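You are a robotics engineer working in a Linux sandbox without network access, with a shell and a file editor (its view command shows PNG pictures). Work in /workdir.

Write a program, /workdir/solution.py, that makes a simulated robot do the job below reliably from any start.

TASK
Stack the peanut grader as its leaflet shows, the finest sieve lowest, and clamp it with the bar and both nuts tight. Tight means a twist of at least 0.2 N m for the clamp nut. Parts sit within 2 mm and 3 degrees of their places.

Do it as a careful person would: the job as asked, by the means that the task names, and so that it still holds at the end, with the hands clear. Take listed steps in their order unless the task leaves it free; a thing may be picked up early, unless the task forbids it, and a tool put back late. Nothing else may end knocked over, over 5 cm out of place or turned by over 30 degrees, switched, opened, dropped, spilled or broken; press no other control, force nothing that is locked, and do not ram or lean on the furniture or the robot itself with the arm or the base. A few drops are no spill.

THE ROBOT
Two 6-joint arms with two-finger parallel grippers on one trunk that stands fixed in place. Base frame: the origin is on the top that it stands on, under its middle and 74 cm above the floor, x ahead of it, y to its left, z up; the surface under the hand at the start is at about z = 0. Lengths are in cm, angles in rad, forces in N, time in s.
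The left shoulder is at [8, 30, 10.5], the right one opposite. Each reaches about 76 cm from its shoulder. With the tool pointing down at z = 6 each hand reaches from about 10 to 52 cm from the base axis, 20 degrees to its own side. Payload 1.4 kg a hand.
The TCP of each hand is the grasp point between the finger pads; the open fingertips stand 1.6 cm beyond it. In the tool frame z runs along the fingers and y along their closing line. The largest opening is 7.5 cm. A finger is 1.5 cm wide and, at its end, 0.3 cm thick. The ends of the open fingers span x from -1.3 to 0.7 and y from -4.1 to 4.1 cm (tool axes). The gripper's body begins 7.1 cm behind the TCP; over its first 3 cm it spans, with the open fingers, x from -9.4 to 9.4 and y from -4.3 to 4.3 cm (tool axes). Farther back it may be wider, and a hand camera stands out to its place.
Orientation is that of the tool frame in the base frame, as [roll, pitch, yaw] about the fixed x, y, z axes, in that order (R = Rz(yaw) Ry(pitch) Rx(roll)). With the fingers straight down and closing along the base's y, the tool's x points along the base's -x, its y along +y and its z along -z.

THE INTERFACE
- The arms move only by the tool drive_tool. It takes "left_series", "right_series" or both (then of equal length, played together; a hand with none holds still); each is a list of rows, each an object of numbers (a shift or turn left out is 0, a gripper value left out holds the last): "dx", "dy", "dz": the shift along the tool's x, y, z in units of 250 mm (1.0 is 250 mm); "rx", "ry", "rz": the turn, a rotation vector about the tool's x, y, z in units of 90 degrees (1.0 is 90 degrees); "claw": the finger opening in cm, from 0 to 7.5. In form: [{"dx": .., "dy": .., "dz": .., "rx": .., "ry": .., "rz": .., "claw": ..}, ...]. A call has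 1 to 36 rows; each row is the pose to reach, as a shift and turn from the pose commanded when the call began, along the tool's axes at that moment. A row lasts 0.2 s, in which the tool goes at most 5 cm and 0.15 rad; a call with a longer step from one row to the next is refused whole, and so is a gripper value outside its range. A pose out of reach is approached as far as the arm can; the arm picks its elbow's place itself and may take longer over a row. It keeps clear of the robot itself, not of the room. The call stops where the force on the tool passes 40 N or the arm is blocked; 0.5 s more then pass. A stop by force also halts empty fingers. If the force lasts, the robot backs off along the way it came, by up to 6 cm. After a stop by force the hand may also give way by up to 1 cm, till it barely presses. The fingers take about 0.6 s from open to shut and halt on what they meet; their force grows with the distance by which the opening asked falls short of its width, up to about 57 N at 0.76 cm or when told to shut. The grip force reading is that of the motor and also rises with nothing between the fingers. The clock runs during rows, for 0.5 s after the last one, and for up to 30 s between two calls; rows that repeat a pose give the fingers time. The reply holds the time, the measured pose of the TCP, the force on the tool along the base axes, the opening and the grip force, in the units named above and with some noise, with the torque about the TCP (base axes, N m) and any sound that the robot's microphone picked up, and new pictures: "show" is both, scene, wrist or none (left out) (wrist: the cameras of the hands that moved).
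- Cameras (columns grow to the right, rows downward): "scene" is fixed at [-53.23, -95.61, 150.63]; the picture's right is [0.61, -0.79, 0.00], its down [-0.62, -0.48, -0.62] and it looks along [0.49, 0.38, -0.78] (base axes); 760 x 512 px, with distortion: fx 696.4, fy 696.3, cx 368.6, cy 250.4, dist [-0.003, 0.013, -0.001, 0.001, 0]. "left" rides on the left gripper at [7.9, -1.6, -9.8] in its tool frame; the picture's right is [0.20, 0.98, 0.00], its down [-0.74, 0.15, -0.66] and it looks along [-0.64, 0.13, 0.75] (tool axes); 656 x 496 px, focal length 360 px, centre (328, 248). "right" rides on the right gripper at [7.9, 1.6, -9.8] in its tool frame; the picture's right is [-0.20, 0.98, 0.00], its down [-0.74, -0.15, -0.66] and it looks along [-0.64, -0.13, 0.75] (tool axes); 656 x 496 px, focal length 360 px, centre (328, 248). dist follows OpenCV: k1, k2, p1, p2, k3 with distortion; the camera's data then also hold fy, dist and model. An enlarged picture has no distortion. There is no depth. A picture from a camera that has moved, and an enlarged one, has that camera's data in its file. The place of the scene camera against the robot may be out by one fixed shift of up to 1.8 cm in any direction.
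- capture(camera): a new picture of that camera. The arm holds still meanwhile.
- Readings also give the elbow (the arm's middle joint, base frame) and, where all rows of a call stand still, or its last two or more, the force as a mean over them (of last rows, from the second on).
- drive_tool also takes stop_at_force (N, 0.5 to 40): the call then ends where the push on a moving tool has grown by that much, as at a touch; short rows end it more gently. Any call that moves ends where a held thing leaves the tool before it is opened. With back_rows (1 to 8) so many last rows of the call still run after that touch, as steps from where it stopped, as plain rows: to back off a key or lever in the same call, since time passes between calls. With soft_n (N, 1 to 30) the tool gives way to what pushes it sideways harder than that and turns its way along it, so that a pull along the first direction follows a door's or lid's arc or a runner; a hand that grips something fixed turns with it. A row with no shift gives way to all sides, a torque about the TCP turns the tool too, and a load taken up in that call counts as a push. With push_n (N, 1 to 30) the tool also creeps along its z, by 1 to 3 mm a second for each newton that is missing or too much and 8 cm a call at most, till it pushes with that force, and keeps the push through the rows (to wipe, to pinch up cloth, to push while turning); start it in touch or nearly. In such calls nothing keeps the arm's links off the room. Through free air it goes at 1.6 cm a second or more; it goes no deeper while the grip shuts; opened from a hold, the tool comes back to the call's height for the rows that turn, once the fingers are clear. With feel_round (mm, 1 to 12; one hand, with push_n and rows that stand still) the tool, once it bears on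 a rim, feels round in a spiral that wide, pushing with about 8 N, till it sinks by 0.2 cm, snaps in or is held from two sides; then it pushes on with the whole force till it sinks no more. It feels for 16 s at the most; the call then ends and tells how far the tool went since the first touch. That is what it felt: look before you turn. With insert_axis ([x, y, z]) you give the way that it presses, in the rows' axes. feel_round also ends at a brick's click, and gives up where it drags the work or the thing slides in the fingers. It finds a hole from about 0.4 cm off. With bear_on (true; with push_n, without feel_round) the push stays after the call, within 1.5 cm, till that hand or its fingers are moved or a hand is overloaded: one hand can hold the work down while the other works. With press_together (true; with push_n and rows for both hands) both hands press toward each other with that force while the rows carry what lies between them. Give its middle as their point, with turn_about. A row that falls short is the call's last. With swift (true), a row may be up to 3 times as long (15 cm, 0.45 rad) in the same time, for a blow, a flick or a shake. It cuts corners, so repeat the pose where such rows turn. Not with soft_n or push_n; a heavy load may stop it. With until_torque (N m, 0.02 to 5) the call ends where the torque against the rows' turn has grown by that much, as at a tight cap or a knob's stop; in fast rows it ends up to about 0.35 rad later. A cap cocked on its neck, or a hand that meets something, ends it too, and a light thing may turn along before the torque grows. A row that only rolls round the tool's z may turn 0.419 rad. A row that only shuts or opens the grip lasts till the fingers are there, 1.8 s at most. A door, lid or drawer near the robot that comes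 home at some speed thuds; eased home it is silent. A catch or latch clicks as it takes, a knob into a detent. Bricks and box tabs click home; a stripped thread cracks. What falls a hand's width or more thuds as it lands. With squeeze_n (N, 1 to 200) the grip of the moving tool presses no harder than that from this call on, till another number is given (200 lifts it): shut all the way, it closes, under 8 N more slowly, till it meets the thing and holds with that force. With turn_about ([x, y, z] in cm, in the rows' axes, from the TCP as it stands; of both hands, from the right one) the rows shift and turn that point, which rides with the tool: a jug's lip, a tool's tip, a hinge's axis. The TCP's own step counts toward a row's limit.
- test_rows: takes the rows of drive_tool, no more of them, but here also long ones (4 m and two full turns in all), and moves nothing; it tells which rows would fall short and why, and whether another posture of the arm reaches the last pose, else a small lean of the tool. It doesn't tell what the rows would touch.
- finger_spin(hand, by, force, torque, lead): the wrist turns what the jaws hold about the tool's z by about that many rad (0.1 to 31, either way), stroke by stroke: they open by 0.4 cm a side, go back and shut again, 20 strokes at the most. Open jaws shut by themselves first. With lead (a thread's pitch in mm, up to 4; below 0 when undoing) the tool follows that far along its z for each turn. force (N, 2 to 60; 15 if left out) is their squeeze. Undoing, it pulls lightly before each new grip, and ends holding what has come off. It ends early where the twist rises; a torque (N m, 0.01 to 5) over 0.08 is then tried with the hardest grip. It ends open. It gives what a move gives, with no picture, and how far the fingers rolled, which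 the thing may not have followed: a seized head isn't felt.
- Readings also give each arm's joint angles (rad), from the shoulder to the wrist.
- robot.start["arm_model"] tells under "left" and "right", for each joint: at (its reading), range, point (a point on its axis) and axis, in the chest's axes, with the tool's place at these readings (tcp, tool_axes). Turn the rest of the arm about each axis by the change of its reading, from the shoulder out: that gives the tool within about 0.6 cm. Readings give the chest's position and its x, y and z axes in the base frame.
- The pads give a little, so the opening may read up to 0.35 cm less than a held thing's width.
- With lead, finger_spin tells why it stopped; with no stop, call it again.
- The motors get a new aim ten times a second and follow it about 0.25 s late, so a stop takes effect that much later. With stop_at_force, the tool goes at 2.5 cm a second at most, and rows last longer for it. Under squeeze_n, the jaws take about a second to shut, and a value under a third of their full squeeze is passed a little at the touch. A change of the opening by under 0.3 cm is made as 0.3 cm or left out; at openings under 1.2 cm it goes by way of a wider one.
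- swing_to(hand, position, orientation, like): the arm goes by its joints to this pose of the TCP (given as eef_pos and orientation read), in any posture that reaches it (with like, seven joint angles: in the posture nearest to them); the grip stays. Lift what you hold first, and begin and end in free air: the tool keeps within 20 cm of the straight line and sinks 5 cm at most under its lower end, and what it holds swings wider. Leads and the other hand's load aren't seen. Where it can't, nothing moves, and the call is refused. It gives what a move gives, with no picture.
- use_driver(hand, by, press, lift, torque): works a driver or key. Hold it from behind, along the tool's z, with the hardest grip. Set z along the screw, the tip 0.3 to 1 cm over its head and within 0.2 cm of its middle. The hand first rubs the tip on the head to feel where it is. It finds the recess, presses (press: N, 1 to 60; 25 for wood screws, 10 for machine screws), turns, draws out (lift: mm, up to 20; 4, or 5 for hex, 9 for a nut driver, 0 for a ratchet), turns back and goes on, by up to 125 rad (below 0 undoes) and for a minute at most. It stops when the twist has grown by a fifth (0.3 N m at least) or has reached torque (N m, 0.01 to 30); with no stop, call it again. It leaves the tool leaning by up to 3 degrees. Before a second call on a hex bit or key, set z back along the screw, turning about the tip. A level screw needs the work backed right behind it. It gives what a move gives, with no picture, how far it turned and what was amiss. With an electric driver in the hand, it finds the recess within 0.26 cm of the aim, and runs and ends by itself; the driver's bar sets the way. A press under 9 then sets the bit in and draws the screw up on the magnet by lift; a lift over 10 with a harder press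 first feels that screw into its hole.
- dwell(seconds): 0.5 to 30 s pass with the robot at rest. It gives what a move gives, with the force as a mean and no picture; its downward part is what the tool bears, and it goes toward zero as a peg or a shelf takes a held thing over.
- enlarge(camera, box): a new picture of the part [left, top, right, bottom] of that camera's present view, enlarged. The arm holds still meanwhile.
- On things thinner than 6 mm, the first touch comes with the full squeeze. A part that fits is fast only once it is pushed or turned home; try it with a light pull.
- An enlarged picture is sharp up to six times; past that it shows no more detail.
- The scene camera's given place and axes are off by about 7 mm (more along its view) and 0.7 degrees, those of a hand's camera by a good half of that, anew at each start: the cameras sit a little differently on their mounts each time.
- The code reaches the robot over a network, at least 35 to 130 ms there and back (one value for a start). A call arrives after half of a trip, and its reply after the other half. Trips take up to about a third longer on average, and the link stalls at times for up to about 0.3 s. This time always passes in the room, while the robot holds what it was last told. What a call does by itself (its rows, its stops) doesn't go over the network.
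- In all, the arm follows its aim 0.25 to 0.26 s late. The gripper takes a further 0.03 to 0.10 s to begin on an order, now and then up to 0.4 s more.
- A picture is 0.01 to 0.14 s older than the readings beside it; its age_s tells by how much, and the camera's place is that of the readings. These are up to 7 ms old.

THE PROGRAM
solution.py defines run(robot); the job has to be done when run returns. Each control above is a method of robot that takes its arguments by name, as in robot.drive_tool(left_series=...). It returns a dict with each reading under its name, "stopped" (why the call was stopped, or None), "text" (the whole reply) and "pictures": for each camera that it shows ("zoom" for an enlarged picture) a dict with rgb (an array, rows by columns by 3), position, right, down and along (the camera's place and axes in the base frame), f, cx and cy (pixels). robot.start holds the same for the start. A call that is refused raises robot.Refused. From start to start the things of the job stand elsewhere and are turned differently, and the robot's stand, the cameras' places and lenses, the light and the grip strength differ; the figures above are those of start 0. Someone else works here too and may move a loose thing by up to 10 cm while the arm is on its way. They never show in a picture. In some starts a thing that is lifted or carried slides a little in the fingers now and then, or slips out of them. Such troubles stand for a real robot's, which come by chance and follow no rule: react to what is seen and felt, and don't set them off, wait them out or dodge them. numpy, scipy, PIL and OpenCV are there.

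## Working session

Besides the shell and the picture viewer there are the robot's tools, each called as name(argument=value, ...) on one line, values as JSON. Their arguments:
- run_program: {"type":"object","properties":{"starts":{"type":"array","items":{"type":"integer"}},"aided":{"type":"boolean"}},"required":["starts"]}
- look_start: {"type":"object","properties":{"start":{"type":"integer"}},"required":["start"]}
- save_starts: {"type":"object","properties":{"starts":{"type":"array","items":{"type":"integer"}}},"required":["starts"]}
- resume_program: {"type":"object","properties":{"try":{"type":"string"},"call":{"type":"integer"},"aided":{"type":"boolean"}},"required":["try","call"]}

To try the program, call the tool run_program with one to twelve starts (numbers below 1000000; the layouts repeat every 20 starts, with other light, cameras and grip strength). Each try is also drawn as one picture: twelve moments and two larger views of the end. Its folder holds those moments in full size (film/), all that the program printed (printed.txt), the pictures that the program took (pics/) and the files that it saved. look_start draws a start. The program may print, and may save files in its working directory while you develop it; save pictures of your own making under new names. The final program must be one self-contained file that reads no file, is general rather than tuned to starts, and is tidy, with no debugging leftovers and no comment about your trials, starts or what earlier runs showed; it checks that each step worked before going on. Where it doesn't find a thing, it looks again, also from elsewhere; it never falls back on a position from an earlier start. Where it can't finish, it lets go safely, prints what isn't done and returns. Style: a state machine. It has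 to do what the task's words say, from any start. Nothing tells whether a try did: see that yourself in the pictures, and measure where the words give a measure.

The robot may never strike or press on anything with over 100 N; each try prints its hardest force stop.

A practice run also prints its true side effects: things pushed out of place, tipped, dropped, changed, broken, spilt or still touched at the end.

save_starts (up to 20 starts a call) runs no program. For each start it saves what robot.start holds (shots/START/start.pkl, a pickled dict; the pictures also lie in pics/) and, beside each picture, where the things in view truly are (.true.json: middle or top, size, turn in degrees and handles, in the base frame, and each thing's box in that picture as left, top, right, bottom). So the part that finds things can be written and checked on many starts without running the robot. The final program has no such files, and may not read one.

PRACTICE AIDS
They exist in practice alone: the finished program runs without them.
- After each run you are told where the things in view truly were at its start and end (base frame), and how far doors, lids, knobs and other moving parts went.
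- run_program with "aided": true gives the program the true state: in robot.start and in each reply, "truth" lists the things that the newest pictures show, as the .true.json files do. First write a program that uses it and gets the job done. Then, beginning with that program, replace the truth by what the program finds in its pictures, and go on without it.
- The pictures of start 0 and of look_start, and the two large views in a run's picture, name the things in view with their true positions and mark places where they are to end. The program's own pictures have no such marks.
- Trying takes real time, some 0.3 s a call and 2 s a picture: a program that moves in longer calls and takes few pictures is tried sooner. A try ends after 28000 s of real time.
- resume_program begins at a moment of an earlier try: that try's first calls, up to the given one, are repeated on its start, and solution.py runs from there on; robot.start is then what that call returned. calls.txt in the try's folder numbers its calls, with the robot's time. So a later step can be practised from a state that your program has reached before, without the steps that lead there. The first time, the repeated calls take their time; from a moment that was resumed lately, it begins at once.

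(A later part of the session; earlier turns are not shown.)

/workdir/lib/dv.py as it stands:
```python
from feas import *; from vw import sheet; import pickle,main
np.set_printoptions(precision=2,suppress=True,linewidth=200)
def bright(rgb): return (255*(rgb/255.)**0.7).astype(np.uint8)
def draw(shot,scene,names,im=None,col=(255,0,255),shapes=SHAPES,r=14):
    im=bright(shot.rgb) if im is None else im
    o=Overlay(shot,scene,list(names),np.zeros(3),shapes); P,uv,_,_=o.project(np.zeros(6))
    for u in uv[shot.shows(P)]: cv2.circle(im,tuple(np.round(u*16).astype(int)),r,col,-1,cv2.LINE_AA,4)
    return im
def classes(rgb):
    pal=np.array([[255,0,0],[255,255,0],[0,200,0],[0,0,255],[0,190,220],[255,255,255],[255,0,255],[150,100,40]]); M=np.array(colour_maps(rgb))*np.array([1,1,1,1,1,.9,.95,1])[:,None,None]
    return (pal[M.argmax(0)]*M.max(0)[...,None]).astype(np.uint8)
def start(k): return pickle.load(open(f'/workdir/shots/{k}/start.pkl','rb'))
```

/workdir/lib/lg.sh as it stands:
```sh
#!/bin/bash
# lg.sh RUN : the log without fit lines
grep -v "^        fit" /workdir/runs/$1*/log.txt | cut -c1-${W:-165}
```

```bash
cd /workdir; W=170 lib/lg.sh 046_start150 | awk '/first nut/{f=1} f' | grep -v "^    piece\|^    shut\|settle" | head -230
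```

```text
   stand [ 0.18  1.46 -0.05] board [0.75 0.95 0.  ] MISSING ['pan', 'blue', 'green', 'yellow', 'red', 'lid', 'bar', 'first nut', 'second nut']
calibrate None [22] t=51 cpu=7 real=49
take_stock None [40] t=99 cpu=9 real=86
   stand [-0.27  0.03 -0.05] board [-0.35  0.11  0.  ] blue [ 0.17  0.17 -0.17] green [-1.02  0.11 -0.74] yellow [-0.07  0.7  -0.04] red [-0.25 -0.07  0.04] lid [-0.88  0
choose None [59] t=149 cpu=26 real=167
reach pan [60] t=149 cpu=27 real=179
    plan pan left lean 40 side -1.0 pick -70 place [-65.  40.] final True goal [43.63  0.83  2.6 ] slant 0
grasp pan [63] t=175 cpu=27 real=188
carry pan [71] t=185 cpu=28 real=201
    sight [73] [11.83  0.66 -2.71] [-1.29 -0.47 -0.34] load [1.81 4.83 2.55] F [-0.6, 0.4, 1.6] TRUE [ -0.45 -11.92   4.05] tilt 0
    sight [75] [ 7.46  0.97 -2.99] [-0.12 -0.03  0.3 ] load [1.82 4.83 2.55] F [-5.7, 3.8, -3.4] TRUE [ 0.2  -7.66  4.45] tilt 0
align pan [76] t=195 cpu=28 real=214
    sight [77] [ 0.26 -0.21 -1.72] [-0.62 -0.52 -0.33] load [1.86 4.78 2.5 ] F [-7.7, 4.2, -3.0] TRUE [-0.23 -0.28  3.15] tilt 0
    sight [80] [ 0.    0.04 -0.77] [ 0.08 -0.09  0.51] load [1.86 4.82 2.53] F [4.0, -2.6, -0.1] TRUE [-0.01 -0.1   2.25] tilt 0
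lower pan [80] t=199 cpu=29 real=222
    sight [82] [-0.15  0.07 -0.01] [ 0.53 -0.03  0.12] load [1.83 4.84 2.53] F [-0.2, 0.5, 2.7] TRUE [-0.    0.    1.45] tilt 0
    relax [82] twist -0.06 F [-0.2, 0.5, 2.7] grip 56.9
release pan [83] t=203 cpu=29 real=233
inspect pan [85] t=206 cpu=29 real=236
    placed [87] pan [-0.04 -0.03  1.34] tilt 0.1 TRUE [-0.    0.    1.35] tilt 0
choose pan [87] t=209 cpu=30 real=240
reach blue [89] t=216 cpu=30 real=246
    plan blue left lean 40 side -1.0 pick 0 place [-65.  40.] final True goal [43.62  0.77  5.35] slant 0
grasp blue [92] t=223 cpu=31 real=252
carry blue [98] t=231 cpu=31 real=263
    sight [100] [11.58  0.63 -2.89] [-1.   -0.35  0.03] load [1.76 4.83 2.34] F [1.2, 0.8, 2.1] TRUE [ -0.42 -11.62   7.05] tilt 0
    sight [102] [ 7.81  0.78 -2.97] [ 0.03 -0.11 -0.11] load [1.76 4.83 2.35] F [-6.1, 3.0, -2.8] TRUE [ 0.08 -7.85  7.05] tilt 0
align blue [103] t=243 cpu=32 real=279
    sight [104] [-0.15  0.02 -1.7 ] [-0.   -0.38 -0.3 ] load [1.76 4.82 2.34] F [-7.1, 4.1, -3.0] TRUE [-0.1   0.01  5.85] tilt 0
    sight [111] [-0.06 -0.06 -0.92] [ 0.37 -0.13  0.4 ] load [1.76 4.83 2.33] F [-0.9, 0.7, -3.0] TRUE [-0.11 -0.09  5.05] tilt 0
lower blue [111] t=252 cpu=33 real=292
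    sight [113] [-0.18 -0.03  0.04] [ 0.11  0.18 -0.02] load [1.74 4.85 2.34] F [0.0, 1.7, 5.4] TRUE [-0.1   0.01  4.15] tilt 0
centre blue [113] t=255 cpu=33 real=301
    sight [120] [-0.02  0.01 -0.06] [-0.01 -0.1  -0.06] load [1.75 4.84 2.34] F [-3.4, 2.5, -4.3] TRUE [-0.11 -0.09  4.25] tilt 0
release blue [120] t=263 cpu=33 real=326
inspect blue [122] t=266 cpu=33 real=330
    placed [124] blue [0.01 0.06 4.09] tilt 0.1 TRUE [-0.11 -0.09  4.15] tilt 0
choose blue [124] t=271 cpu=34 real=334
reach green [126] t=276 cpu=34 real=339
    plan green right lean 40 side 1.0 pick -5 place [70. 40.] final True goal [43.59  0.77  8.1 ] slant 0
grasp green [129] t=282 cpu=35 real=344
carry green [135] t=291 cpu=35 real=356
    sight [137] [11.63  1.3  -2.89] [ 0.47 -0.27  0.05] load [ 1.76 -4.85  2.37] F [2.3, -1.8, 2.9] TRUE [  0.17 -11.78   9.85] tilt 0
    sight [139] [ 7.8   0.84 -2.73] [ 1.12 -0.89 -0.27] load [ 1.83 -4.81  2.28] F [-6.1, -4.1, -4.8] TRUE [ 0.08 -7.85  9.55] tilt 0
align green [140] t=302 cpu=36 real=371
    sight [141] [-0.07  0.07 -1.63] [-0.25  0.52 -0.11] load [ 1.79 -4.84  2.34] F [-7.5, -4.6, -3.4] TRUE [-0.    0.    8.45] tilt 0
    sight [148] [ 0.03  0.12 -0.76] [ 0.22 -0.75  0.07] load [ 1.81 -4.78  2.29] F [4.4, 3.1, -0.2] TRUE [-0.    0.    7.55] tilt 0
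    sight [154] [-0.   -0.09 -1.13] [-0.34  0.21 -0.21] load [ 1.8  -4.79  2.29] F [6.4, 4.9, 0.5] TRUE [-0.2   0.02  7.95] tilt 0
lower green [154] t=318 cpu=37 real=393
    sight [156] [-0.04 -0.13 -0.34] [-1.11  0.47  1.49] load [ 1.73 -4.83  2.27] F [0.9, -0.7, 5.8] TRUE [-0.38  0.24  7.25] tilt 0
centre green [156] t=321 cpu=38 real=401
    sight [163] [ 0.02 -0.04 -0.42] [0.32 0.64 0.24] load [ 1.77 -4.77  2.22] F [0.9, 0.4, 4.4] TRUE [-0.28  0.23  7.35] tilt 0
    sight [169] [-0.   -0.04 -0.33] [-0.56  0.19 -0.19] load [ 1.71 -4.81  2.24] F [-6.6, -3.9, 1.8] TRUE [-0.27  0.33  7.35] tilt 0
release green [169] t=336 cpu=39 real=446
inspect green [171] t=339 cpu=39 real=450
    placed [173] green [ 0.1  -0.04  6.82] tilt 0.5 TRUE [-0.01 -0.1   6.85] tilt 0
choose green [173] t=344 cpu=39 real=453
reach yellow [175] t=349 cpu=40 real=457
    plan yellow left lean 35 side -1.0 pick -20 place [-65.  35.] final True goal [43.79  0.96 10.85] slant 0
grasp yellow [178] t=358 cpu=40 real=465
carry yellow [185] t=367 cpu=41 real=477
    sight [187] [11.79  1.2  -2.84] [-0.23 -0.67 -0.69] load [1.57 4.86 2.45] F [-5.5, 5.2, -5.2] TRUE [ -0.05 -11.96  12.45] tilt 0
    sight [189] [ 7.6   0.73 -2.81] [-0.04 -0.5  -0.43] load [1.57 4.85 2.45] F [-7.2, 4.6, -4.7] TRUE [-0.11 -7.73 12.45] tilt 0
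align yellow [190] t=376 cpu=41 real=490
    sight [191] [ 0.12 -0.07 -1.87] [ 0.14 -0.05  0.29] load [1.57 4.85 2.47] F [-7.9, 4.6, -4.2] TRUE [-0.01 -0.1  11.45] tilt 0
    sight [198] [-0.01 -0.08 -0.91] [-0.13 -0.07 -0.38] load [1.57 4.84 2.46] F [2.4, -1.1, -2.8] TRUE [ 0.01  0.1  10.45] tilt 0
lower yellow [198] t=385 cpu=42 real=503
    sight [200] [-0.12  0.   -0.02] [ 0.73  0.43 -0.71] load [1.54 4.85 2.46] F [6.5, -5.0, 3.4] TRUE [0.11 0.09 9.65] tilt 0
centre yellow [200] t=388 cpu=42 real=512
    sight [207] [-0.03 -0.08 -0.18] [-0.06 -0.11 -0.19] load [1.55 4.84 2.46] F [-1.0, 1.3, -1.6] TRUE [0.01 0.1  9.85] tilt 0
release yellow [207] t=396 cpu=42 real=528
inspect yellow [209] t=399 cpu=42 real=531
    placed [211] yellow [-0.01 -0.14  9.62] tilt 0.2 TRUE [0.01 0.1  9.65] tilt 0
choose yellow [211] t=404 cpu=43 real=535
reach red [213] t=409 cpu=43 real=539
    plan red left lean 30 side -1.0 pick 20 place [-65.  30.] final True goal [43.93  0.9  13.6 ] slant 0
grasp red [216] t=414 cpu=44 real=544
carry red [223] t=423 cpu=44 real=556
    sight [225] [11.5   0.81 -2.89] [-0.29  0.37 -0.36] load [1.28 4.83 2.73] F [-3.2, 5.4, -5.5] TRUE [ -0.21 -11.54  15.25] tilt 0
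    sight [227] [ 7.79  0.64 -2.97] [-0.51  0.04  0.25] load [1.27 4.86 2.77] F [-7.0, 4.3, -5.0] TRUE [-0.01 -7.74 15.35] tilt 0
align red [228] t=435 cpu=45 real=572
    sight [229] [-0.1   0.01 -1.69] [ 0.01 -0.78  0.02] load [1.27 4.85 2.77] F [-9.5, 5.6, -6.7] TRUE [ 0.11  0.09 14.15] tilt 0
    sight [236] [-0.04 -0.17 -1.08] [-0.08  0.17 -0.01] load [1.27 4.85 2.76] F [-0.8, 0.8, 0.0] TRUE [-0.19  0.12 13.55] tilt 0
    sight [242] [-0.08 -0.03 -1.15] [-0.23 -0.08 -0.12] load [1.27 4.85 2.76] F [0.4, -0.6, -1.7] TRUE [ 0.01  0.1  13.55] tilt 0
lower red [242] t=451 cpu=46 real=596
    sight [244] [-0.08 -0.09 -0.  ] [ 0.15  0.27 -0.22] load [1.27 4.85 2.77] F [7.1, -6.7, 4.2] TRUE [-0.1   0.01 12.35] tilt 0
centre red [244] t=454 cpu=47 real=607
    sight [251] [-0.02 -0.09 -0.04] [-0.27 -0.22 -0.21] load [1.26 4.85 2.76] F [0.3, -0.1, -2.2] TRUE [-0.1   0.01 12.45] tilt 0
    sight [257] [ 0.06 -0.13 -0.04] [-0.16  0.05 -0.15] load [1.27 4.85 2.76] F [8.1, -6.4, 4.4] TRUE [-0.11 -0.09 12.35] tilt 0
release red [257] t=469 cpu=47 real=643
inspect red [259] t=472 cpu=47 real=646
    placed [261] red [ 0.09 -0.03 12.33] tilt 0.1 TRUE [-0.11 -0.09 12.35] tilt 0
choose red [261] t=476 cpu=48 real=649
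reach lid [263] t=481 cpu=48 real=653
    plan lid right lean 40 side 0.0 pick -55 place [20. 40.] final True goal [43.82  0.92 16.35] slant 0
grasp lid [266] t=486 cpu=48 real=658
carry lid [272] t=494 cpu=49 real=670
    sight [274] [11.5   1.04 -3.03] [-0.13 -0.2  -0.26] load [1.26 0.02 2.57] F [-2.5, -5.8, -7.1] TRUE [ -0.11 -11.55  18.25] tilt 0
    sight [276] [ 7.7   0.59 -2.79] [ 0.39 -0.43 -0.46] load [1.26 0.02 2.56] F [-5.4, -5.9, -5.8] TRUE [-0.12 -7.83 18.05] tilt 0
align lid [277] t=506 cpu=49 real=685
    sight [278] [ 0.1   0.05 -1.52] [ 0.44 -0.31 -0.25] load [1.27 0.02 2.58] F [-7.9, -6.4, -7.3] TRUE [-0.02 -0.2  16.75] tilt 0
    sight [285] [-0.    0.   -1.25] [-0.03 -0.46 -0.07] load [1.25 0.01 2.55] F [-4.4, -4.9, -5.2] TRUE [-0.01 -0.1  16.45] tilt 0
lower lid [285] t=514 cpu=50 real=698
    sight [287] [-0.11 -0.12  0.05] [-0.57  1.09  0.65] load [1.26 0.02 2.57] F [6.4, 7.3, 5.1] TRUE [-0.1   0.01 15.15] tilt 0
centre lid [287] t=518 cpu=51 real=709
    sight [292] [ 0.05 -0.05 -0.17] [ 0.15  0.02 -0.2 ] load [1.26 0.03 2.57] F [4.6, 5.0, 2.5] TRUE [-0.01 -0.1  15.35] tilt 0
release lid [292] t=523 cpu=51 real=721
inspect lid [294] t=526 cpu=51 real=724
    placed [296] lid [ 0.04  0.1  15.04] tilt 0.4 TRUE [-0.02 -0.2  15.15] tilt 0
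choose lid [296] t=530 cpu=51 real=727
reach bar [298] t=535 cpu=51 real=734
    plan bar left lean 40 side -1.0 pick -37 place [-44.56  40.  ] final False goal [43.61  0.82 19.15] slant 0
grasp bar [301] t=544 cpu=52 real=742
carry bar [308] t=553 cpu=53 real=755
    sight [310] [-0.05 -0.04 -2.41] [0.38 0.18 0.18] load [-1.48 -0.03  3.84] F [0.0, 1.0, 0.7] TRUE [-0.33 -0.27 20.35] tilt 0
align bar [310] t=559 cpu=53 real=763
    sight [311] [-0.01 -0.02 -2.43] [0.69 0.16 0.33] load [-1.5  -0.06  3.81] F [-0.1, 1.8, 0.2] TRUE [-0.33 -0.27 20.25] tilt 0
    sight [317] [ 0.   -0.03 -0.31] [-0.46 -0.17 -0.86] load [-1.46 -0.03  3.82] F [1.8, -1.0, -2.5] TRUE [-0.23 -0.28 18.15] tilt 0
lower bar [317] t=568 cpu=54 real=776
    sight [319] [-0.03  0.2  -0.06] [0.28 0.5  0.25] load [-1.47 -0.03  3.83] F [6.0, -6.2, 4.1] TRUE [-0.03 -0.3  17.95] tilt 0
    relax [319] twist 0.09 F [6.0, -6.2, 4.1] grip 57.0
release bar [320] t=572 cpu=54 real=789
reach bar [323] t=575 cpu=55 real=794
    plan bar left lean 70 side -1.0 pick -45 place [-84.64  70.  ] final True goal [43.68  0.85 19.2 ] slant 0
grasp bar [326] t=588 cpu=55 real=804
carry bar [334] t=599 cpu=56 real=821
    sight [336] [-2.62 -0.36 -3.55] [-0.66 -0.25 -0.51] load [0.01 0.02 4.12] F [-1.7, 1.4, -0.2] TRUE [-0.43  2.56 21.35] tilt 0
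align bar [336] t=603 cpu=56 real=826
    sight [337] [-2.6  -0.42 -3.52] [-0.63 -0.12 -0.48] load [0.04 0.01 4.09] F [-1.7, 1.5, 0.1] TRUE [-0.43  2.56 21.35] tilt 0
    sight [344] [-2.64 -0.28 -3.74] [ 0.05 -0.42 -0.32] load [0.04 0.02 4.07] F [7.4, 0.4, 0.7] TRUE [-0.23  2.64 21.55] tilt 0
thread bar [344] t=612 cpu=57 real=841
    sight [350] [ 0.05 -0.1  -3.4 ] [-0.46  0.13 -0.61] load [ 0.11 -0.01  4.02] F [-0.2, 0.2, -2.6] TRUE [-0.21 -0.08 21.25] tilt 0
    sight [355] [ 0.14  0.05 -2.92] [ 0.29 -0.74  0.25] load [ 0.09 -0.    4.02] F [-1.1, -0.6, -0.2] TRUE [-0.02 -0.2  20.75] tilt 0
    sight [362] [-0.17 -0.04 -2.6 ] [ 0.16 -0.04 -0.31] load [0.08 0.   4.02] F [3.4, -1.1, -1.1] TRUE [-0.1   0.01 20.45] tilt 0
    sight [365] [-0.01 -0.04 -2.79] [0.09 0.13 0.15] load [0.06 0.01 4.04] F [-4.4, -0.7, -5.2] TRUE [-0.11 -0.09 20.65] tilt 0
    sight [367] [-0.07  0.01 -1.61] [ 0.14  0.01 -0.16] load [0.07 0.   4.06] F [3.0, 1.3, 0.9] TRUE [-0.1   0.01 19.45] tilt 0
let_down bar [367] t=641 cpu=59 real=894
    sight [368] [-0.09  0.07 -1.59] [ 0.13 -0.06 -0.18] load [0.05 0.01 4.12] F [3.1, -0.2, 0.6] TRUE [-0.1   0.01 19.45] tilt 0
    sight [370] [-0.09  0.06 -1.27] [ 0.17  0.23 -0.02] load [0.04 0.01 4.12] F [4.1, -0.9, 1.4] TRUE [-0.1   0.01 19.15] tilt 0
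    sight [372] [-0.09  0.09 -0.63] [-0.74 -0.11  0.1 ] load [ 0.07 -0.    4.11] F [4.9, 0.7, 1.9] TRUE [-0.1   0.01 18.55] tilt 0
    sight [374] [-0.09  0.07 -0.11] [-0.03  0.4   0.08] load [ 0.07 -0.    4.11] F [7.3, -2.7, 1.8] TRUE [-0.1   0.01 18.05] tilt 0
    relax [374] twist 0.19 F [7.3, -2.7, 1.8] grip 57.2
release bar [375] t=651 cpu=60 real=940
inspect bar [377] t=653 cpu=60 real=942
    placed [379] bar [ 0.06  0.03 18.04] tilt 1.9 TRUE [-0.1   0.01 17.95] tilt 0
choose bar [379] t=657 cpu=60 real=946
reach first nut [381] t=663 cpu=60 real=951
    plan first nut right lean 45 side 0.0 pick 75 place [60. 45.] final True goal [44.32 -6.22 20.4 ] slant 0
grasp first nut [384] t=671 cpu=61 real=958
carry first nut [392] t=683 cpu=62 real=975
    stroke right lean 45 75..-10 merit 6.9
    sight [394] [-0.07 -0.34 -2.62] [ 4.78 -1.33 -0.34] load [0.23 0.04 2.63] F [1.4, -1.1, 2.8] TRUE [ 7.89 -0.51 22.16] tilt 7
align first nut [394] t=688 cpu=62 real=983
    sight [395] [-0.02 -0.65 -2.57] [ 4.81 -1.91 -0.37] load [0.08 0.16 2.87] F [0.2, -1.9, 2.7] TRUE [ 7.89 -0.51 22.06] tilt 7
    sight [402] [ 0.06  0.   -1.56] [ 0.46  0.09 -0.2 ] load [0.19 0.04 2.7 ] F [-2.5, 0.1, -3.9] TRUE [ 8.36 -0.82 20.97] tilt 12
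start_nut first nut [402] t=698 cpu=63 real=999
    sight [405] [-0.16  0.5  -0.33] [ 1.14  0.75 12.5 ] load [0.21 0.01 2.71] F [6.2, 0.1, 3.6] TRUE [ 8.56 -0.84 19.67] tilt 12
align first nut [406] t=706 cpu=64 real=1012
    sight [407] [-0.21  0.32 -2.4 ] [ 1.17  0.07 11.96] load [0.21 0.02 2.7 ] F [-6.9, -2.7, -5.3] TRUE [ 8.55 -0.94 21.77] tilt 12
    sight [409] [ 0.23 -0.15 -1.45] [ 0.26 -0.5   0.24] load [0.18 0.04 2.75] F [-8.2, 1.0, -5.4] TRUE [ 8.14 -1.   20.77] tilt 12
    sight [415] [-0.01 -0.07 -1.55] [-0.21 -0.02 -0.28] load [0.18 0.02 2.75] F [-4.7, 0.1, -3.3] TRUE [ 8.36 -0.84 20.97] tilt 13
start_nut first nut [415] t=716 cpu=65 real=1029
    sight [418] [-0.04  0.49 -0.35] [-1.21 -0.97 12.1 ] load [0.23 0.07 2.65] F [6.9, 1.0, 3.7] TRUE [ 8.55 -0.86 19.67] tilt 13
align first nut [419] t=724 cpu=66 real=1041
    sight [420] [-0.12  0.31 -2.29] [-0.67 -0.45 11.95] load [0.2  0.07 2.71] F [-6.4, -1.9, -5.8] TRUE [ 8.54 -0.96 21.67] tilt 13
    sight [427] [ 0.18 -0.07 -1.35] [ 0.79 -0.07 -0.04] load [0.23 0.03 2.68] F [-2.2, 0.1, -4.8] TRUE [ 8.15 -0.9  20.67] tilt 12
    sight [430] [ 0.01 -0.13 -1.66] [-0.67 -0.15 -0.39] load [0.18 0.07 2.73] F [-7.2, -0.2, -5.8] TRUE [ 8.27 -0.73 21.07] tilt 13
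    sight [433] [-0.04  0.05 -1.53] [ 0.59  0.19 -0.08] load [0.21 0.03 2.72] F [-0.4, -0.3, -0.9] TRUE [ 8.47 -0.73 20.97] tilt 12
start_nut first nut [433] t=740 cpu=68 real=1067
    sight [436] [-0.3   0.45 -0.41] [-0.38 -0.26 12.69] load [0.16 0.04 2.78] F [7.5, 0.2, 2.8] TRUE [ 8.57 -0.75 19.77] tilt 12
align first nut [437] t=748 cpu=68 real=1078
    sight [438] [-0.39  0.29 -2.37] [ 0.28 -0.36 12.19] load [0.18 0.04 2.76] F [-4.5, -1.6, -4.6] TRUE [ 8.57 -0.75 21.77] tilt 12
    sight [445] [ 0.06 -0.08 -1.35] [0.14 0.09 0.11] load [0.17 0.02 2.77] F [-2.2, -1.2, -2.7] TRUE [ 8.35 -0.93 20.77] tilt 13
    sight [448] [ 0.18 -0.03 -1.6 ] [-0.7  -0.41  0.15] load [0.2  0.07 2.7 ] F [-5.2, 0.4, -4.4] TRUE [ 8.25 -0.92 20.97] tilt 13
    sight [454] [-0.05 -0.08 -1.5 ] [-0.12 -0.12 -0.21] load [0.16 0.07 2.76] F [0.2, -0.8, -0.5] TRUE [ 8.37 -0.72 20.87] tilt 12
start_nut first nut [454] t=768 cpu=70 real=1109
    sight [457] [-0.09  0.19 -0.44] [-0.02 -0.51 12.1 ] load [0.15 0.08 2.77] F [6.4, 0.9, 4.3] TRUE [ 8.35 -0.92 19.77] tilt 12
align first nut [458] t=775 cpu=71 real=1119
    sight [459] [-0.18  0.08 -2.39] [-0.15 -0.61 11.6 ] load [0.2  0.1  2.69] F [-6.8, -3.4, -6.2] TRUE [ 8.36 -0.82 21.77] tilt 12
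    sight [462] [ 0.11 -0.2  -1.5 ] [-0.6   0.4   0.23] load [0.15 0.06 2.76] F [2.4, 1.6, -0.2] TRUE [ 8.05 -0.89 20.87] tilt 12
    sight [468] [ 0.07 -0.18 -1.77] [ 0.34  0.19 -0.26] load [0.16 0.05 2.75] F [0.4, -0.4, 2.3] TRUE [ 8.26 -0.81 21.17] tilt 12
    sight [474] [-0.03 -0.01 -1.43] [-0.19 -0.33 -0.1 ] load [0.14 0.06 2.78] F [4.0, 1.5, 2.5] TRUE [ 8.46 -0.83 20.77] tilt 12
start_nut first nut [474] t=794 cpu=73 real=1149
    sight [477] [-0.01  0.58 -0.38] [ 0.97  0.04 12.8 ] load [0.23 0.11 2.69] F [7.1, 0.2, 2.9] TRUE [ 8.65 -0.95 19.77] tilt 12
  TROUBLE the first nut does not go in
recover first nut [478] t=801 cpu=74 real=1161
    relax [481] twist 0.02 F [8.2, 3.1, 3.9] grip 26.8
reach first nut [484] t=811 cpu=74 real=1178
    plan first nut left lean 50 side 0.0 pick -40 place [-20.  50.] final True goal [43.03  7.62 20.4 ] slant 0
grasp first nut [488] t=826 cpu=74 real=1189
carry first nut [494] t=834 cpu=75 real=1197
    stroke left lean 50 25..-85 merit 7.2
    sight [496] [ 0.22  0.26 -3.01] [0.89 0.29 1.  ] load [0.85 0.   1.86] F [-5.0, 9.3, -7.0] TRUE [-6.85 -0.08 22.15] tilt 0
align first nut [496] t=839 cpu=75 real=1205
    sight [497] [ 0.21  0.27 -3.02] [0.9  0.31 0.95] load [0.85 0.   1.86] F [-3.5, 8.6, -7.4] TRUE [-6.85 -0.08 22.15] tilt 0
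    sight [501] [-0.17  0.05 -1.48] [ 0.29 -0.14  0.46] load [0.82 0.   1.9 ] F [-1.7, 1.4, -3.8] TRUE [-6.94  0.03 20.65] tilt 0
    sight [507] [-0.02 -0.22 -1.18] [-0.25 -0.58 -0.59] load [ 0.82 -0.    1.9 ] F [-1.1, 2.6, -2.7] TRUE [-7.14 -0.05 20.45] tilt 0
    sight [514] [ 0.03 -0.08 -1.53] [-0.03 -0.16  0.24] load [ 0.82 -0.    1.91] F [-2.3, 3.4, -3.5] TRUE [-7.06 -0.2  20.75] tilt 3
start_nut first nut [514] t=860 cpu=76 real=1242
    sight [517] [-0.27 -0.12 -0.76] [ 0.04  0.91 10.48] load [0.79 0.   1.88] F [4.0, -6.3, 3.5] TRUE [-7.05 -0.06 19.95] tilt 0
    relax [518] twist 0.16 F [-7.5, -1.5, -5.8] grip 26.2
release first nut [519] t=872 cpu=76 real=1292
inspect first nut [521] t=875 cpu=77 real=1296
    placed [523] first nut [ 6.92 -0.11 19.85] tilt 1.4 TRUE [-7.05 -0.06 19.85] tilt 0
choose first nut [523] t=879 cpu=77 real=1300
take_nut first nut [523] t=879 cpu=77 real=1300
    stroke left lean 50 25..-85 merit 7.3
    placed [526] first nut [ 6.95  0.13 19.97] tilt 0.3 TRUE [-7.05 -0.06 19.85] tilt 0
    placed [528] first nut [ 7.04 -0.07 19.9 ] tilt 1.4 TRUE [-7.05 -0.06 19.85] tilt 0
    placed [530] first nut [ 6.98  0.05 19.96] tilt 0.2 TRUE [-7.05 -0.06 19.85] tilt 0
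    idle [0.1] drift [ 0.05 -0.14 -0.21]
turn_nut first nut [531] t=905 cpu=78 real=1323
    relax [536] twist 0.15 F [-8.5, -0.9, -4.6] grip 27.4
turn_nut first nut [539] t=922 cpu=78 real=1362
    relax [542] twist 0.14 F [-9.2, 0.0, 0.4] grip 27.2
turn_nut first nut [545] t=937 cpu=78 real=1403
    placed [546] first nut [ 7.01 -0.01 19.84] tilt 1.5 TRUE [-7.05 -0.06 19.75] tilt 0
    relax [550] twist 0.15 F [-8.3, 1.1, 0.1] grip 27.6
turn_nut first nut [553] t=954 cpu=79 real=1446
    relax [556] twist 0.14 F [-7.8, 0.0, -0.6] grip 27.9
turn_nut first nut [559] t=970 cpu=79 real=1487
    relax [562] twist 0.15 F [-8.0, 0.4, -0.6] grip 26.6
turn_nut first nut [565] t=985 cpu=79 real=1529
    placed [566] first nut [ 7.07 -0.07 19.72] tilt 0.9 TRUE [-7.05 -0.06 19.65] tilt 0
    relax [570] twist 0.09 F [-7.8, 0.2, -0.2] grip 27.5
turn_nut first nut [573] t=1003 cpu=79 real=1574
    relax [576] twist 0.12 F [-8.1, -0.4, 0.4] grip 27.6
turn_nut first nut [579] t=1018 cpu=79 real=1612
    relax [582] twist 0.12 F [-8.7, 0.0, -0.3] grip 26.0
turn_nut first nut [585] t=1033 cpu=79 real=1655
```

```bash
cd /workdir; grep -n "fit" runs/046_start150/log.txt | awk -F'[][]' '$2>=386 && $2<=396' | cut -c1-230 | head -40; cat lib/vf.py | head -70
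```

```text
"""usage: vf.py RUN [-c] fit ids | sID ...   (-c: crop round the fit)"""
import sys,glob; sys.path.insert(0,'/workdir/lib')
from dv import *
def rundir(r):
    g=sorted(glob.glob(f'/workdir/runs/{r}*')); return g[-1]
def fits(d):
    out=[]; f=open(d+'/fits.pkl','rb')
    while True:
        try: out.append(pickle.load(f))
        except EOFError: return out
def load_shot(d,sid,cam):
    s=pickle.load(open(f'{d}/s{sid}.pkl','rb')); rgb=cv2.imdecode(s['jpg'],1)
    sh=Shot(dict(rgb=rgb,f=s['f'],cx=s['c'][0],cy=s['c'][1]),cam,s['gains']); sh.free=np.unpackbits(s['free'])[:rgb.shape[0]*rgb.shape[1]].reshape(rgb.shape[:2]); sh.meta=s; return sh
def picture(d,F,i,crop=False,raw=False):
    sid,cam,scene,names,cov,frame,shapes,fit=F[i]; shapes=shapes or SHAPES; sh=load_shot(d,sid,cam)
    fr=scene[names[0]] if frame is None else frame; mv=nudged(fr,fit.step)@inverse(fr)
    after=scene|{n:mv@scene[n] for n in names}
    im=bright(sh.rgb); im=(im*(0.75+0.25*sh.free[...,None])).astype(np.uint8)
    if not raw:
        im=draw(sh,scene,names,im,(0,255,255),shapes,8); im=draw(sh,after,names,im,(255,0,255),shapes,12)
    if crop:
        uv=Overlay(sh,{n:after[n] for n in names},names,np.zeros(3),shapes).project(np.zeros(6))[1]
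        uv=np.clip(uv,0,im.shape[1::-1]); c=(uv.min(0)+uv.max(0))/2; h=max(np.ptp(uv,axis=0).max()*0.7,40)
        k=250/h; im=cv2.warpAffine(im,np.array([[k,0,250-k*c[0]],[0,k,250-k*c[1]]]),(500,500),flags=cv2.INTER_CUBIC)
    return im,f'{i} s{sid} {names[0]} ev{fit.evidence:.2f} m{fit.matched:.2f} s{fit.seen:.2f}'
if __name__=='__main__':
    d=rundir(sys.argv[1]); F=fits(d); a=[x for x in sys.argv[2:] if not x.startswith('-')]; ims=[]; L=[]
    for x in a:
        if x[0]=='s': im,l=bright(load_shot(d,int(x[1:]),np.eye(4)).rgb),x
        else: im,l=picture(d,F,int(x),'-c' in sys.argv,'-r' in sys.argv)
        ims.append(im); L.append(l)
    cols=min(len(ims),3 if '-c' in sys.argv or len(ims)>4 else 2); w=max(i.shape[1] for i in ims)*cols
    sheet(ims,'/workdir/view/a.png',cols,min(1,1600/w),L)
```

```bash
cd /workdir; W=170 lib/lg.sh 046_start150 | awk '/second nut \[/{f=1} f' | grep -v "^    piece\|^    shut\|settle" | head -150
```

```text
reach second nut [701] t=1257 cpu=82 real=2351
    plan second nut right lean 40 side 0.0 pick 55 place [60. 40.] final True goal [44.05 -6.21 20.4 ] slant 0
grasp second nut [705] t=1269 cpu=82 real=2360
carry second nut [713] t=1281 cpu=83 real=2377
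    stroke right lean 40 70..-5 merit 6.8
    sight [715] [ 0.16  0.07 -2.9 ] [0.08 0.28 0.75] load [1.01 0.01 2.15] F [-9.6, -2.3, -9.8] TRUE [ 7.2  -0.35 22.15] tilt 0
align second nut [715] t=1287 cpu=84 real=2387
    sight [716] [ 0.18  0.12 -2.94] [0.17 0.25 0.87] load [1.01 0.01 2.15] F [-9.4, -2.9, -9.5] TRUE [ 7.2  -0.35 22.15] tilt 0
    sight [723] [-0.06 -0.   -1.  ] [ 0.11 -0.8   0.01] load [1.   0.   2.17] F [8.6, 3.2, 5.0] TRUE [ 7.12 -0.15 20.25] tilt 0
    sight [730] [-0.08  0.1  -1.55] [ 0.08  0.09 -0.04] load [0.99 0.   2.17] F [0.6, 0.3, -0.1] TRUE [ 7.32 -0.17 20.75] tilt 0
    sight [736] [-0.07 -0.   -1.5 ] [-0.12 -0.14 -0.01] load [0.97 0.   2.2 ] F [6.4, 2.1, 4.1] TRUE [ 7.22 -0.16 20.75] tilt 0
start_nut second nut [736] t=1312 cpu=85 real=2434
    sight [739] [-0.   -0.08 -0.98] [-0.52  0.19 11.77] load [0.97 0.   2.2 ] F [9.0, 2.5, 7.6] TRUE [ 7.2  -0.35 20.25] tilt 0
    relax [739] twist 0.06 F [9.0, 2.5, 7.6] grip 28.0
      [741 drive_tool] stopped in row 3 (right hand): it sank and bears again, or is held from two sides; the commanded pose is now the measured one the right tool went s
    felt [741] t=1336
    sight [743] [-0.65 -0.81 -0.5 ] [ 4.38 -3.33 11.86] load [0.57 0.01 2.14] F [-2.6, -1.0, -2.5] TRUE [ 7.03 -0.04 19.95] tilt 0
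align second nut [744] t=1340 cpu=87 real=2553
    sight [745] [-0.76 -0.91 -1.72] [ 6.18 -2.45 11.8 ] load [0.58 0.03 2.21] F [-5.2, -1.4, -6.5] TRUE [ 6.95  0.07 21.25] tilt 0
    sight [752] [ 0.11 -0.35 -1.67] [-0.26 -0.16 -0.17] load [0.55 0.03 2.28] F [1.0, -0.1, 3.1] TRUE [ 7.76 -0.81 21.06] tilt 8
    sight [758] [ 0.15 -0.49 -1.48] [ 3.84 -2.35 -0.57] load [0.38 0.29 2.67] F [-4.0, -0.1, -4.3] TRUE [ 7.95 -0.83 20.96] tilt 8
    sight [765] [-0.24  0.1  -1.82] [0.27 0.49 0.3 ] load [0.38 0.06 2.67] F [-6.0, -0.5, -4.1] TRUE [ 8.57 -0.76 21.17] tilt 13
    sight [771] [-0.06  0.15 -1.31] [0.47 0.73 0.48] load [0.38 0.03 2.7 ] F [0.2, 0.6, -3.1] TRUE [ 8.44 -0.95 20.67] tilt 13
    sight [774] [-0.07 -0.16 -1.54] [-0.48 -0.27 -0.01] load [0.33 0.05 2.78] F [-5.6, -0.9, -5.1] TRUE [ 8.35 -0.93 20.97] tilt 13
    sight [777] [ 0.08 -0.04 -1.43] [ 0.32  0.07 -0.08] load [0.3  0.04 2.83] F [3.2, 1.9, 0.0] TRUE [ 8.44 -1.03 20.77] tilt 12
start_nut second nut [777] t=1380 cpu=91 real=2613
    sight [780] [-0.11  0.06 -0.39] [-0.22 -1.06 11.39] load [0.29 0.06 2.83] F [6.4, 1.2, 3.3] TRUE [ 8.51 -1.25 19.77] tilt 13
align second nut [781] t=1387 cpu=91 real=2625
    sight [782] [ 0.02  0.07 -2.45] [ 0.22  0.07 11.3 ] load [0.29 0.03 2.85] F [-6.2, -1.8, -5.7] TRUE [ 8.58 -1.56 21.87] tilt 13
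    sight [785] [ 0.19 -0.08 -1.59] [ 0.02 -0.47  0.08] load [0.28 0.04 2.89] F [-7.3, -0.5, -6.1] TRUE [ 8.6  -1.36 20.97] tilt 13
    sight [790] [ 0.06  0.14 -1.53] [0.4  0.52 0.34] load [0.28 0.03 2.89] F [0.8, 1.3, 1.6] TRUE [ 8.72 -1.18 20.87] tilt 13
    sight [794] [ 0.11  0.03 -1.53] [-0.5  -1.08 -0.32] load [0.3  0.07 2.83] F [-4.2, -0.4, -3.8] TRUE [ 8.52 -1.15 20.87] tilt 13
start_nut second nut [794] t=1403 cpu=94 real=2650
    sight [797] [-0.2   0.14 -0.48] [ 0.19  0.89 12.18] load [0.3  0.03 2.84] F [6.6, 0.0, 3.1] TRUE [ 8.61 -1.26 19.87] tilt 13
align second nut [798] t=1411 cpu=94 real=2662
    sight [799] [-0.15  0.11 -2.38] [ 0.74  0.53 11.75] load [0.31 0.03 2.83] F [-5.6, -1.5, -6.3] TRUE [ 8.6  -1.36 21.77] tilt 13
    sight [806] [ 0.24 -0.11 -1.56] [-0.2  -0.54  0.25] load [0.3  0.04 2.85] F [-1.0, 1.8, -1.3] TRUE [ 8.5  -1.37 20.97] tilt 14
    sight [812] [-0.    0.17 -1.62] [-0.44 -0.71  0.29] load [0.3  0.07 2.83] F [0.2, -0.8, 0.6] TRUE [ 8.73 -1.09 20.97] tilt 14
    sight [818] [-0.19  0.23 -1.47] [0.46 1.25 0.63] load [0.31 0.03 2.84] F [-0.1, -0.5, 1.0] TRUE [ 8.84 -0.99 20.87] tilt 13
    sight [821] [ 0.05 -0.01 -1.53] [-0.46  0.08 -0.02] load [0.29 0.03 2.87] F [-7.4, -1.5, -5.8] TRUE [ 8.62 -1.17 20.97] tilt 13
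start_nut second nut [821] t=1438 cpu=97 real=2705
    sight [824] [-0.07 -0.06 -0.41] [-0.06 -0.81 11.63] load [0.29 0.05 2.84] F [7.6, 0.4, 3.5] TRUE [ 8.4  -1.34 19.77] tilt 13
align second nut [825] t=1446 cpu=98 real=2716
    sight [826] [ 0.02 -0.04 -2.38] [-0.35 -0.9  11.3 ] load [0.35 0.08 2.74] F [-6.4, -2.7, -5.7] TRUE [ 8.39 -1.44 21.77] tilt 13
    sight [828] [ 0.14 -0.12 -1.61] [0.22 0.9  0.35] load [0.33 0.03 2.8 ] F [-7.0, -0.6, -5.2] TRUE [ 8.41 -1.26 20.97] tilt 14
    sight [831] [ 0.03  0.08 -1.59] [-0.01  0.49  0.16] load [0.33 0.03 2.81] F [-5.5, -0.3, -6.3] TRUE [ 8.52 -1.15 20.97] tilt 13
start_nut second nut [831] t=1453 cpu=100 real=2729
    sight [834] [-0.19  0.1  -0.55] [-0.64 -0.94 11.63] load [0.31 0.06 2.81] F [7.0, 0.6, 3.4] TRUE [ 8.52 -1.15 19.87] tilt 13
    relax [835] twist 0.1 F [-3.0, -7.1, -5.1] grip 27.5
release second nut [836] t=1464 cpu=100 real=2745
      [837 drive_tool] None heard: thud
inspect second nut [838] t=1466 cpu=100 real=2749
    placed [840] second nut None TRUE [-7.03  0.04 19.15] tilt 0
    placed [844] second nut None TRUE [-7.03  0.04 19.15] tilt 0
find second nut [844] t=1486 cpu=101 real=2765
reach second nut [882] t=1607 cpu=141 real=2892
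  TROUBLE no grip reaches the second nut
recover second nut [883] t=1644 cpu=142 real=2913
find second nut [883] t=1644 cpu=142 real=2913
  TROUBLE the second nut is nowhere to be seen
recover second nut [920] t=1758 cpu=177 real=3034
choose second nut [921] t=1786 cpu=177 real=3051
find second nut [923] t=1792 cpu=177 real=3056
  TROUBLE the second nut is nowhere to be seen
recover second nut [952] t=1896 cpu=204 real=3156
choose second nut [953] t=1900 cpu=204 real=3158
find second nut [955] t=1906 cpu=205 real=3163
  TROUBLE the second nut is nowhere to be seen
recover second nut [985] t=2022 cpu=232 real=3270
choose second nut [986] t=2025 cpu=232 real=3272
find second nut [988] t=2030 cpu=233 real=3276
reach second nut [1009] t=2078 cpu=253 real=3334
    plan second nut right lean 25 side 0.0 pick -75 place [30. 50.] final False goal [26.35  0.15  1.52] slant 23
reach second nut [1012] t=2105 cpu=255 real=3351
  TROUBLE no grip reaches the tumbled second nut
recover second nut [1013] t=2112 cpu=255 real=3355
find second nut [1013] t=2112 cpu=255 real=3355
reach second nut [1027] t=2155 cpu=261 real=3391
    plan second nut left lean 55 side 0.0 pick 20 place [-10.  55.] final True goal [44.15 -6.16 20.4 ] slant 0
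reach second nut [1031] t=2170 cpu=262 real=3401
    plan second nut left lean 55 side 0.0 pick -30 place [-10.  55.] final True goal [44.15 -6.16 20.4 ] slant 0
reach second nut [1034] t=2181 cpu=262 real=3409
    plan second nut left lean 55 side 0.0 pick -45 place [-135.  -35.] final False goal [26.39  0.04  2.56] slant 89
grasp second nut [1037] t=2193 cpu=263 real=3418
reach second nut [1040] t=2197 cpu=264 real=3421
    plan second nut left lean 55 side 0.0 pick -45 place [105. -35.] final False goal [39.1  20.34  2.57] slant 90
find second nut [1043] t=2209 cpu=264 real=3430
reach second nut [1072] t=2307 cpu=289 real=3520
    plan second nut left lean 60 side 0.0 pick 25 place [-5. 60.] final True goal [44.15 -6.16 20.4 ] slant 0
reach second nut [1075] t=2321 cpu=290 real=3530
    plan second nut left lean 55 side 0.0 pick 25 place [-10.  55.] final True goal [44.15 -6.16 20.4 ] slant 0
grasp second nut [1078] t=2333 cpu=291 real=3538
  TROUBLE the left hand is held back
recover second nut [1083] t=2340 cpu=291 real=3551
      [1085 drive_tool] stopped in row 1 (left hand): the held thing left the tool; the commanded pose is now the measured one stopped in row 1 (left hand): the held thin
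  TROUBLE left arm: stopped in row 1 (left hand): the held thing left the tool; the commanded pose is now the measured one
recover second nut [1085] t=2343 cpu=291 real=3559
choose second nut [1088] t=2346 cpu=291 real=3561
find second nut [1090] t=2351 cpu=291 real=3569
reach second nut [1098] t=2376 cpu=293 real=3589
    plan second nut left lean 55 side 0.0 pick -60 place [15. 50.] final False goal [25.8  0.1  2.8] slant 101
grasp second nut [1102] t=2390 cpu=294 real=3598
  TROUBLE the second nut has moved
recover second nut [1105] t=2394 cpu=294 real=3601
```

```bash
cd /workdir; grep -n "grasp first nut \[384\]" runs/046_start150/log.txt; awk '/grasp first nut \[384\]/{f=1} f{print; n++} n>45{exit}' runs/046_start150/log.txt | cut -c1-200
```

```text
946:grasp first nut [384] t=671 cpu=61 real=958
grasp first nut [384] t=671 cpu=61 real=958
        settle 2 calls [0.19 0.16 0.17] -> [-0.07  0.17 -0.09] [0.   0.12 0.23]
        fit 758 s139 first nut ev 1.56 cl 2.32 m 0.79 seen 1.00 step [ 0.05 -0.25  0.05] [ 0.56 -0.13  0.  ]
        fit 759 s139 first nut ev 1.03 cl 1.32 m 0.49 seen 1.00 step [-0.11  0.13  0.3 ] [ 2.21  4.49 -7.71]
        fit 760 s139 first nut ev 1.14 cl 1.39 m 0.46 seen 1.00 step [-0.   -0.07  0.03] [-0.5   1.22 -2.18]
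        fit 761 s139 first nut ev 1.10 cl 1.44 m 0.53 seen 1.00 step [-0.18 -0.48  0.31] [ 0.62 10.8  12.04]
        fit 762 s139 first nut ev 1.12 cl 1.42 m 0.50 seen 1.00 step [-0.04 -0.09  0.04] [ 0.12 -0.19  0.29]
        fit 763 s139 first nut ev 1.54 cl 2.26 m 0.76 seen 1.00 step [ 0.09  0.58 -0.09] [-0.    1.4   0.35]
        fit 764 s139 first nut ev 1.54 cl 2.34 m 0.81 seen 1.00 step [ 0.03  0.08 -0.04] [ 0.18 -0.24 -0.02]
        fit 765 s139 first nut ev 1.15 cl 1.31 m 0.43 seen 1.00 step [0.08 0.26 0.13] [ 4.64  6.33 -6.12]
        fit 766 s139 first nut ev 1.17 cl 1.32 m 0.43 seen 1.00 step [ 0.04  0.08 -0.04] [-0.09  0.32 -0.02]
        fit 767 s139 first nut ev 0.88 cl 1.22 m 0.44 seen 1.00 step [ 0.17  0.01 -0.17] [  8.38   3.71 -28.51]
        fit 768 s139 first nut ev 1.09 cl 1.49 m 0.51 seen 1.00 step [ 0.03  0.49 -0.21] [-0.73  1.84  2.07]
        fit 769 s139 first nut ev 0.93 cl 1.22 m 0.40 seen 1.00 step [ 0.19  0.32 -0.25] [  1.63 -10.14   4.3 ]
        fit 770 s139 first nut ev 1.05 cl 1.38 m 0.44 seen 1.00 step [ 0.12  0.37 -0.16] [-0.11  1.14 -1.88]
        fit 771 s139 first nut ev 1.09 cl 1.42 m 0.50 seen 1.00 step [ 0.16  0.4  -0.04] [15.07  1.47 -2.3 ]
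        fit 772 s139 first nut ev 1.11 cl 1.45 m 0.52 seen 1.00 step [ 0.05  0.14 -0.08] [-0.41 -0.11  0.01]
        fit 773 s139 first nut ev 1.15 cl 1.42 m 0.50 seen 1.00 step [-0.27 -0.11  0.18] [-15.32 -10.44 -14.87]
        fit 774 s139 first nut ev 1.16 cl 1.38 m 0.47 seen 1.00 step [ 0.   -0.02  0.  ] [-0.37  0.06  0.05]
        fit 775 s139 first nut ev 1.00 cl 1.25 m 0.42 seen 1.00 step [-0.12 -0.08  0.19] [16.67 11.56 -5.09]
        fit 776 s139 first nut ev 1.00 cl 1.38 m 0.50 seen 1.00 step [-0.01 -0.01  0.03] [ 2.47  0.99 -1.61]
        fit 777 s139 first nut ev 0.98 cl 1.27 m 0.46 seen 1.00 step [-0.01  0.29 -0.08] [ 5.11 -6.85  5.09]
        fit 778 s139 first nut ev 0.98 cl 1.40 m 0.55 seen 1.00 step [ 0.03  0.04 -0.02] [ 1.85 -0.8   2.2 ]
        fit 779 s139 first nut ev 1.26 cl 1.97 m 0.73 seen 1.00 step [0.02 0.07 0.36] [-0.26 -0.9   0.  ]
    shut [390] 2.6
        fit 780 s140 first nut ev 0.71 cl 1.26 m 0.72 seen 0.59 step [0.03 0.09 0.14] [ 0.34 -0.19 -0.01]
        fit 781 s140 first nut ev 0.70 cl 1.27 m 0.77 seen 0.57 step [0.05 0.18 0.12] [ 0.34 -0.24 -0.  ]
        fit 782 s140 first nut ev 1.16 cl 1.64 m 0.85 seen 0.65 step [ 0.16  0.87 -0.09] [-5.93  3.49 -0.03]
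carry first nut [392] t=683 cpu=62 real=975
    stroke right lean 45 75..-10 merit 6.9
        fit 783 s141 first nut ev 0.52 cl 1.02 m 0.58 seen 0.61 step [-0.    0.01  0.  ] [-0.05  0.41  0.03]
        fit 784 s141 first nut ev 0.52 cl 1.05 m 0.61 seen 0.61 step [0.01 0.05 0.  ] [-0.05  0.8   0.04]
        fit 785 s141 first nut ev 0.79 cl 1.23 m 0.74 seen 0.59 step [0.03 0.14 0.01] [-3.78  2.31 -0.13]
        fit 786 s141 first nut ev 0.87 cl 1.33 m 0.76 seen 0.60 step [ 0.06  0.29 -0.  ] [-3.94  2.39 -0.06]
        fit 787 s141 posts+ ev 1.48 cl 1.33 m 0.56 seen 0.64 step [ 0.09 -0.23 -0.04] [-0.02 -0.18 -0.47]
        fit 788 s141 posts+ ev 1.51 cl 1.34 m 0.57 seen 0.64 step [ 0.13 -0.26 -0.03] [-0.03 -0.32 -0.56]
    sight [394] [-0.07 -0.34 -2.62] [ 4.78 -1.33 -0.34] load [0.23 0.04 2.63] F [1.4, -1.1, 2.8] TRUE [ 7.89 -0.51 22.16] tilt 7
align first nut [394] t=688 cpu=62 real=983
        fit 789 s142 first nut ev 0.75 cl 1.25 m 0.76 seen 0.60 step [-0.  0. -0.] [ 0.16  0.42 -0.02]
        fit 790 s142 first nut ev 0.79 cl 1.27 m 0.74 seen 0.60 step [ 0.    0.02 -0.  ] [ 0.26  0.75 -0.03]
        fit 791 s142 first nut ev 0.81 cl 1.28 m 0.71 seen 0.63 step [-0.    0.01  0.  ] [ 0.22  0.96 -0.02]
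        fit 792 s142 first nut ev 0.92 cl 1.39 m 0.67 seen 0.70 step [-0.02  0.29 -0.03] [0.41 1.8  0.82]
        fit 793 s142 posts+ ev 1.49 cl 1.30 m 0.55 seen 0.64 step [ 0.08 -0.2  -0.04] [-0.03 -0.18 -0.21]
        fit 794 s142 posts+ ev 1.47 cl 1.30 m 0.55 seen 0.64 step [ 0.12 -0.22 -0.03] [-0.02 -0.33 -0.24]
    sight [395] [-0.02 -0.65 -2.57] [ 4.81 -1.91 -0.37] load [0.08 0.16 2.87] F [0.2, -1.9, 2.7] TRUE [ 7.89 -0.51 22.06] tilt 7
        settle 5 calls [0.01 0.1  0.14] -> [ 0.07 -0.05  0.01] [-0.02 -0.09 -0.12]
```

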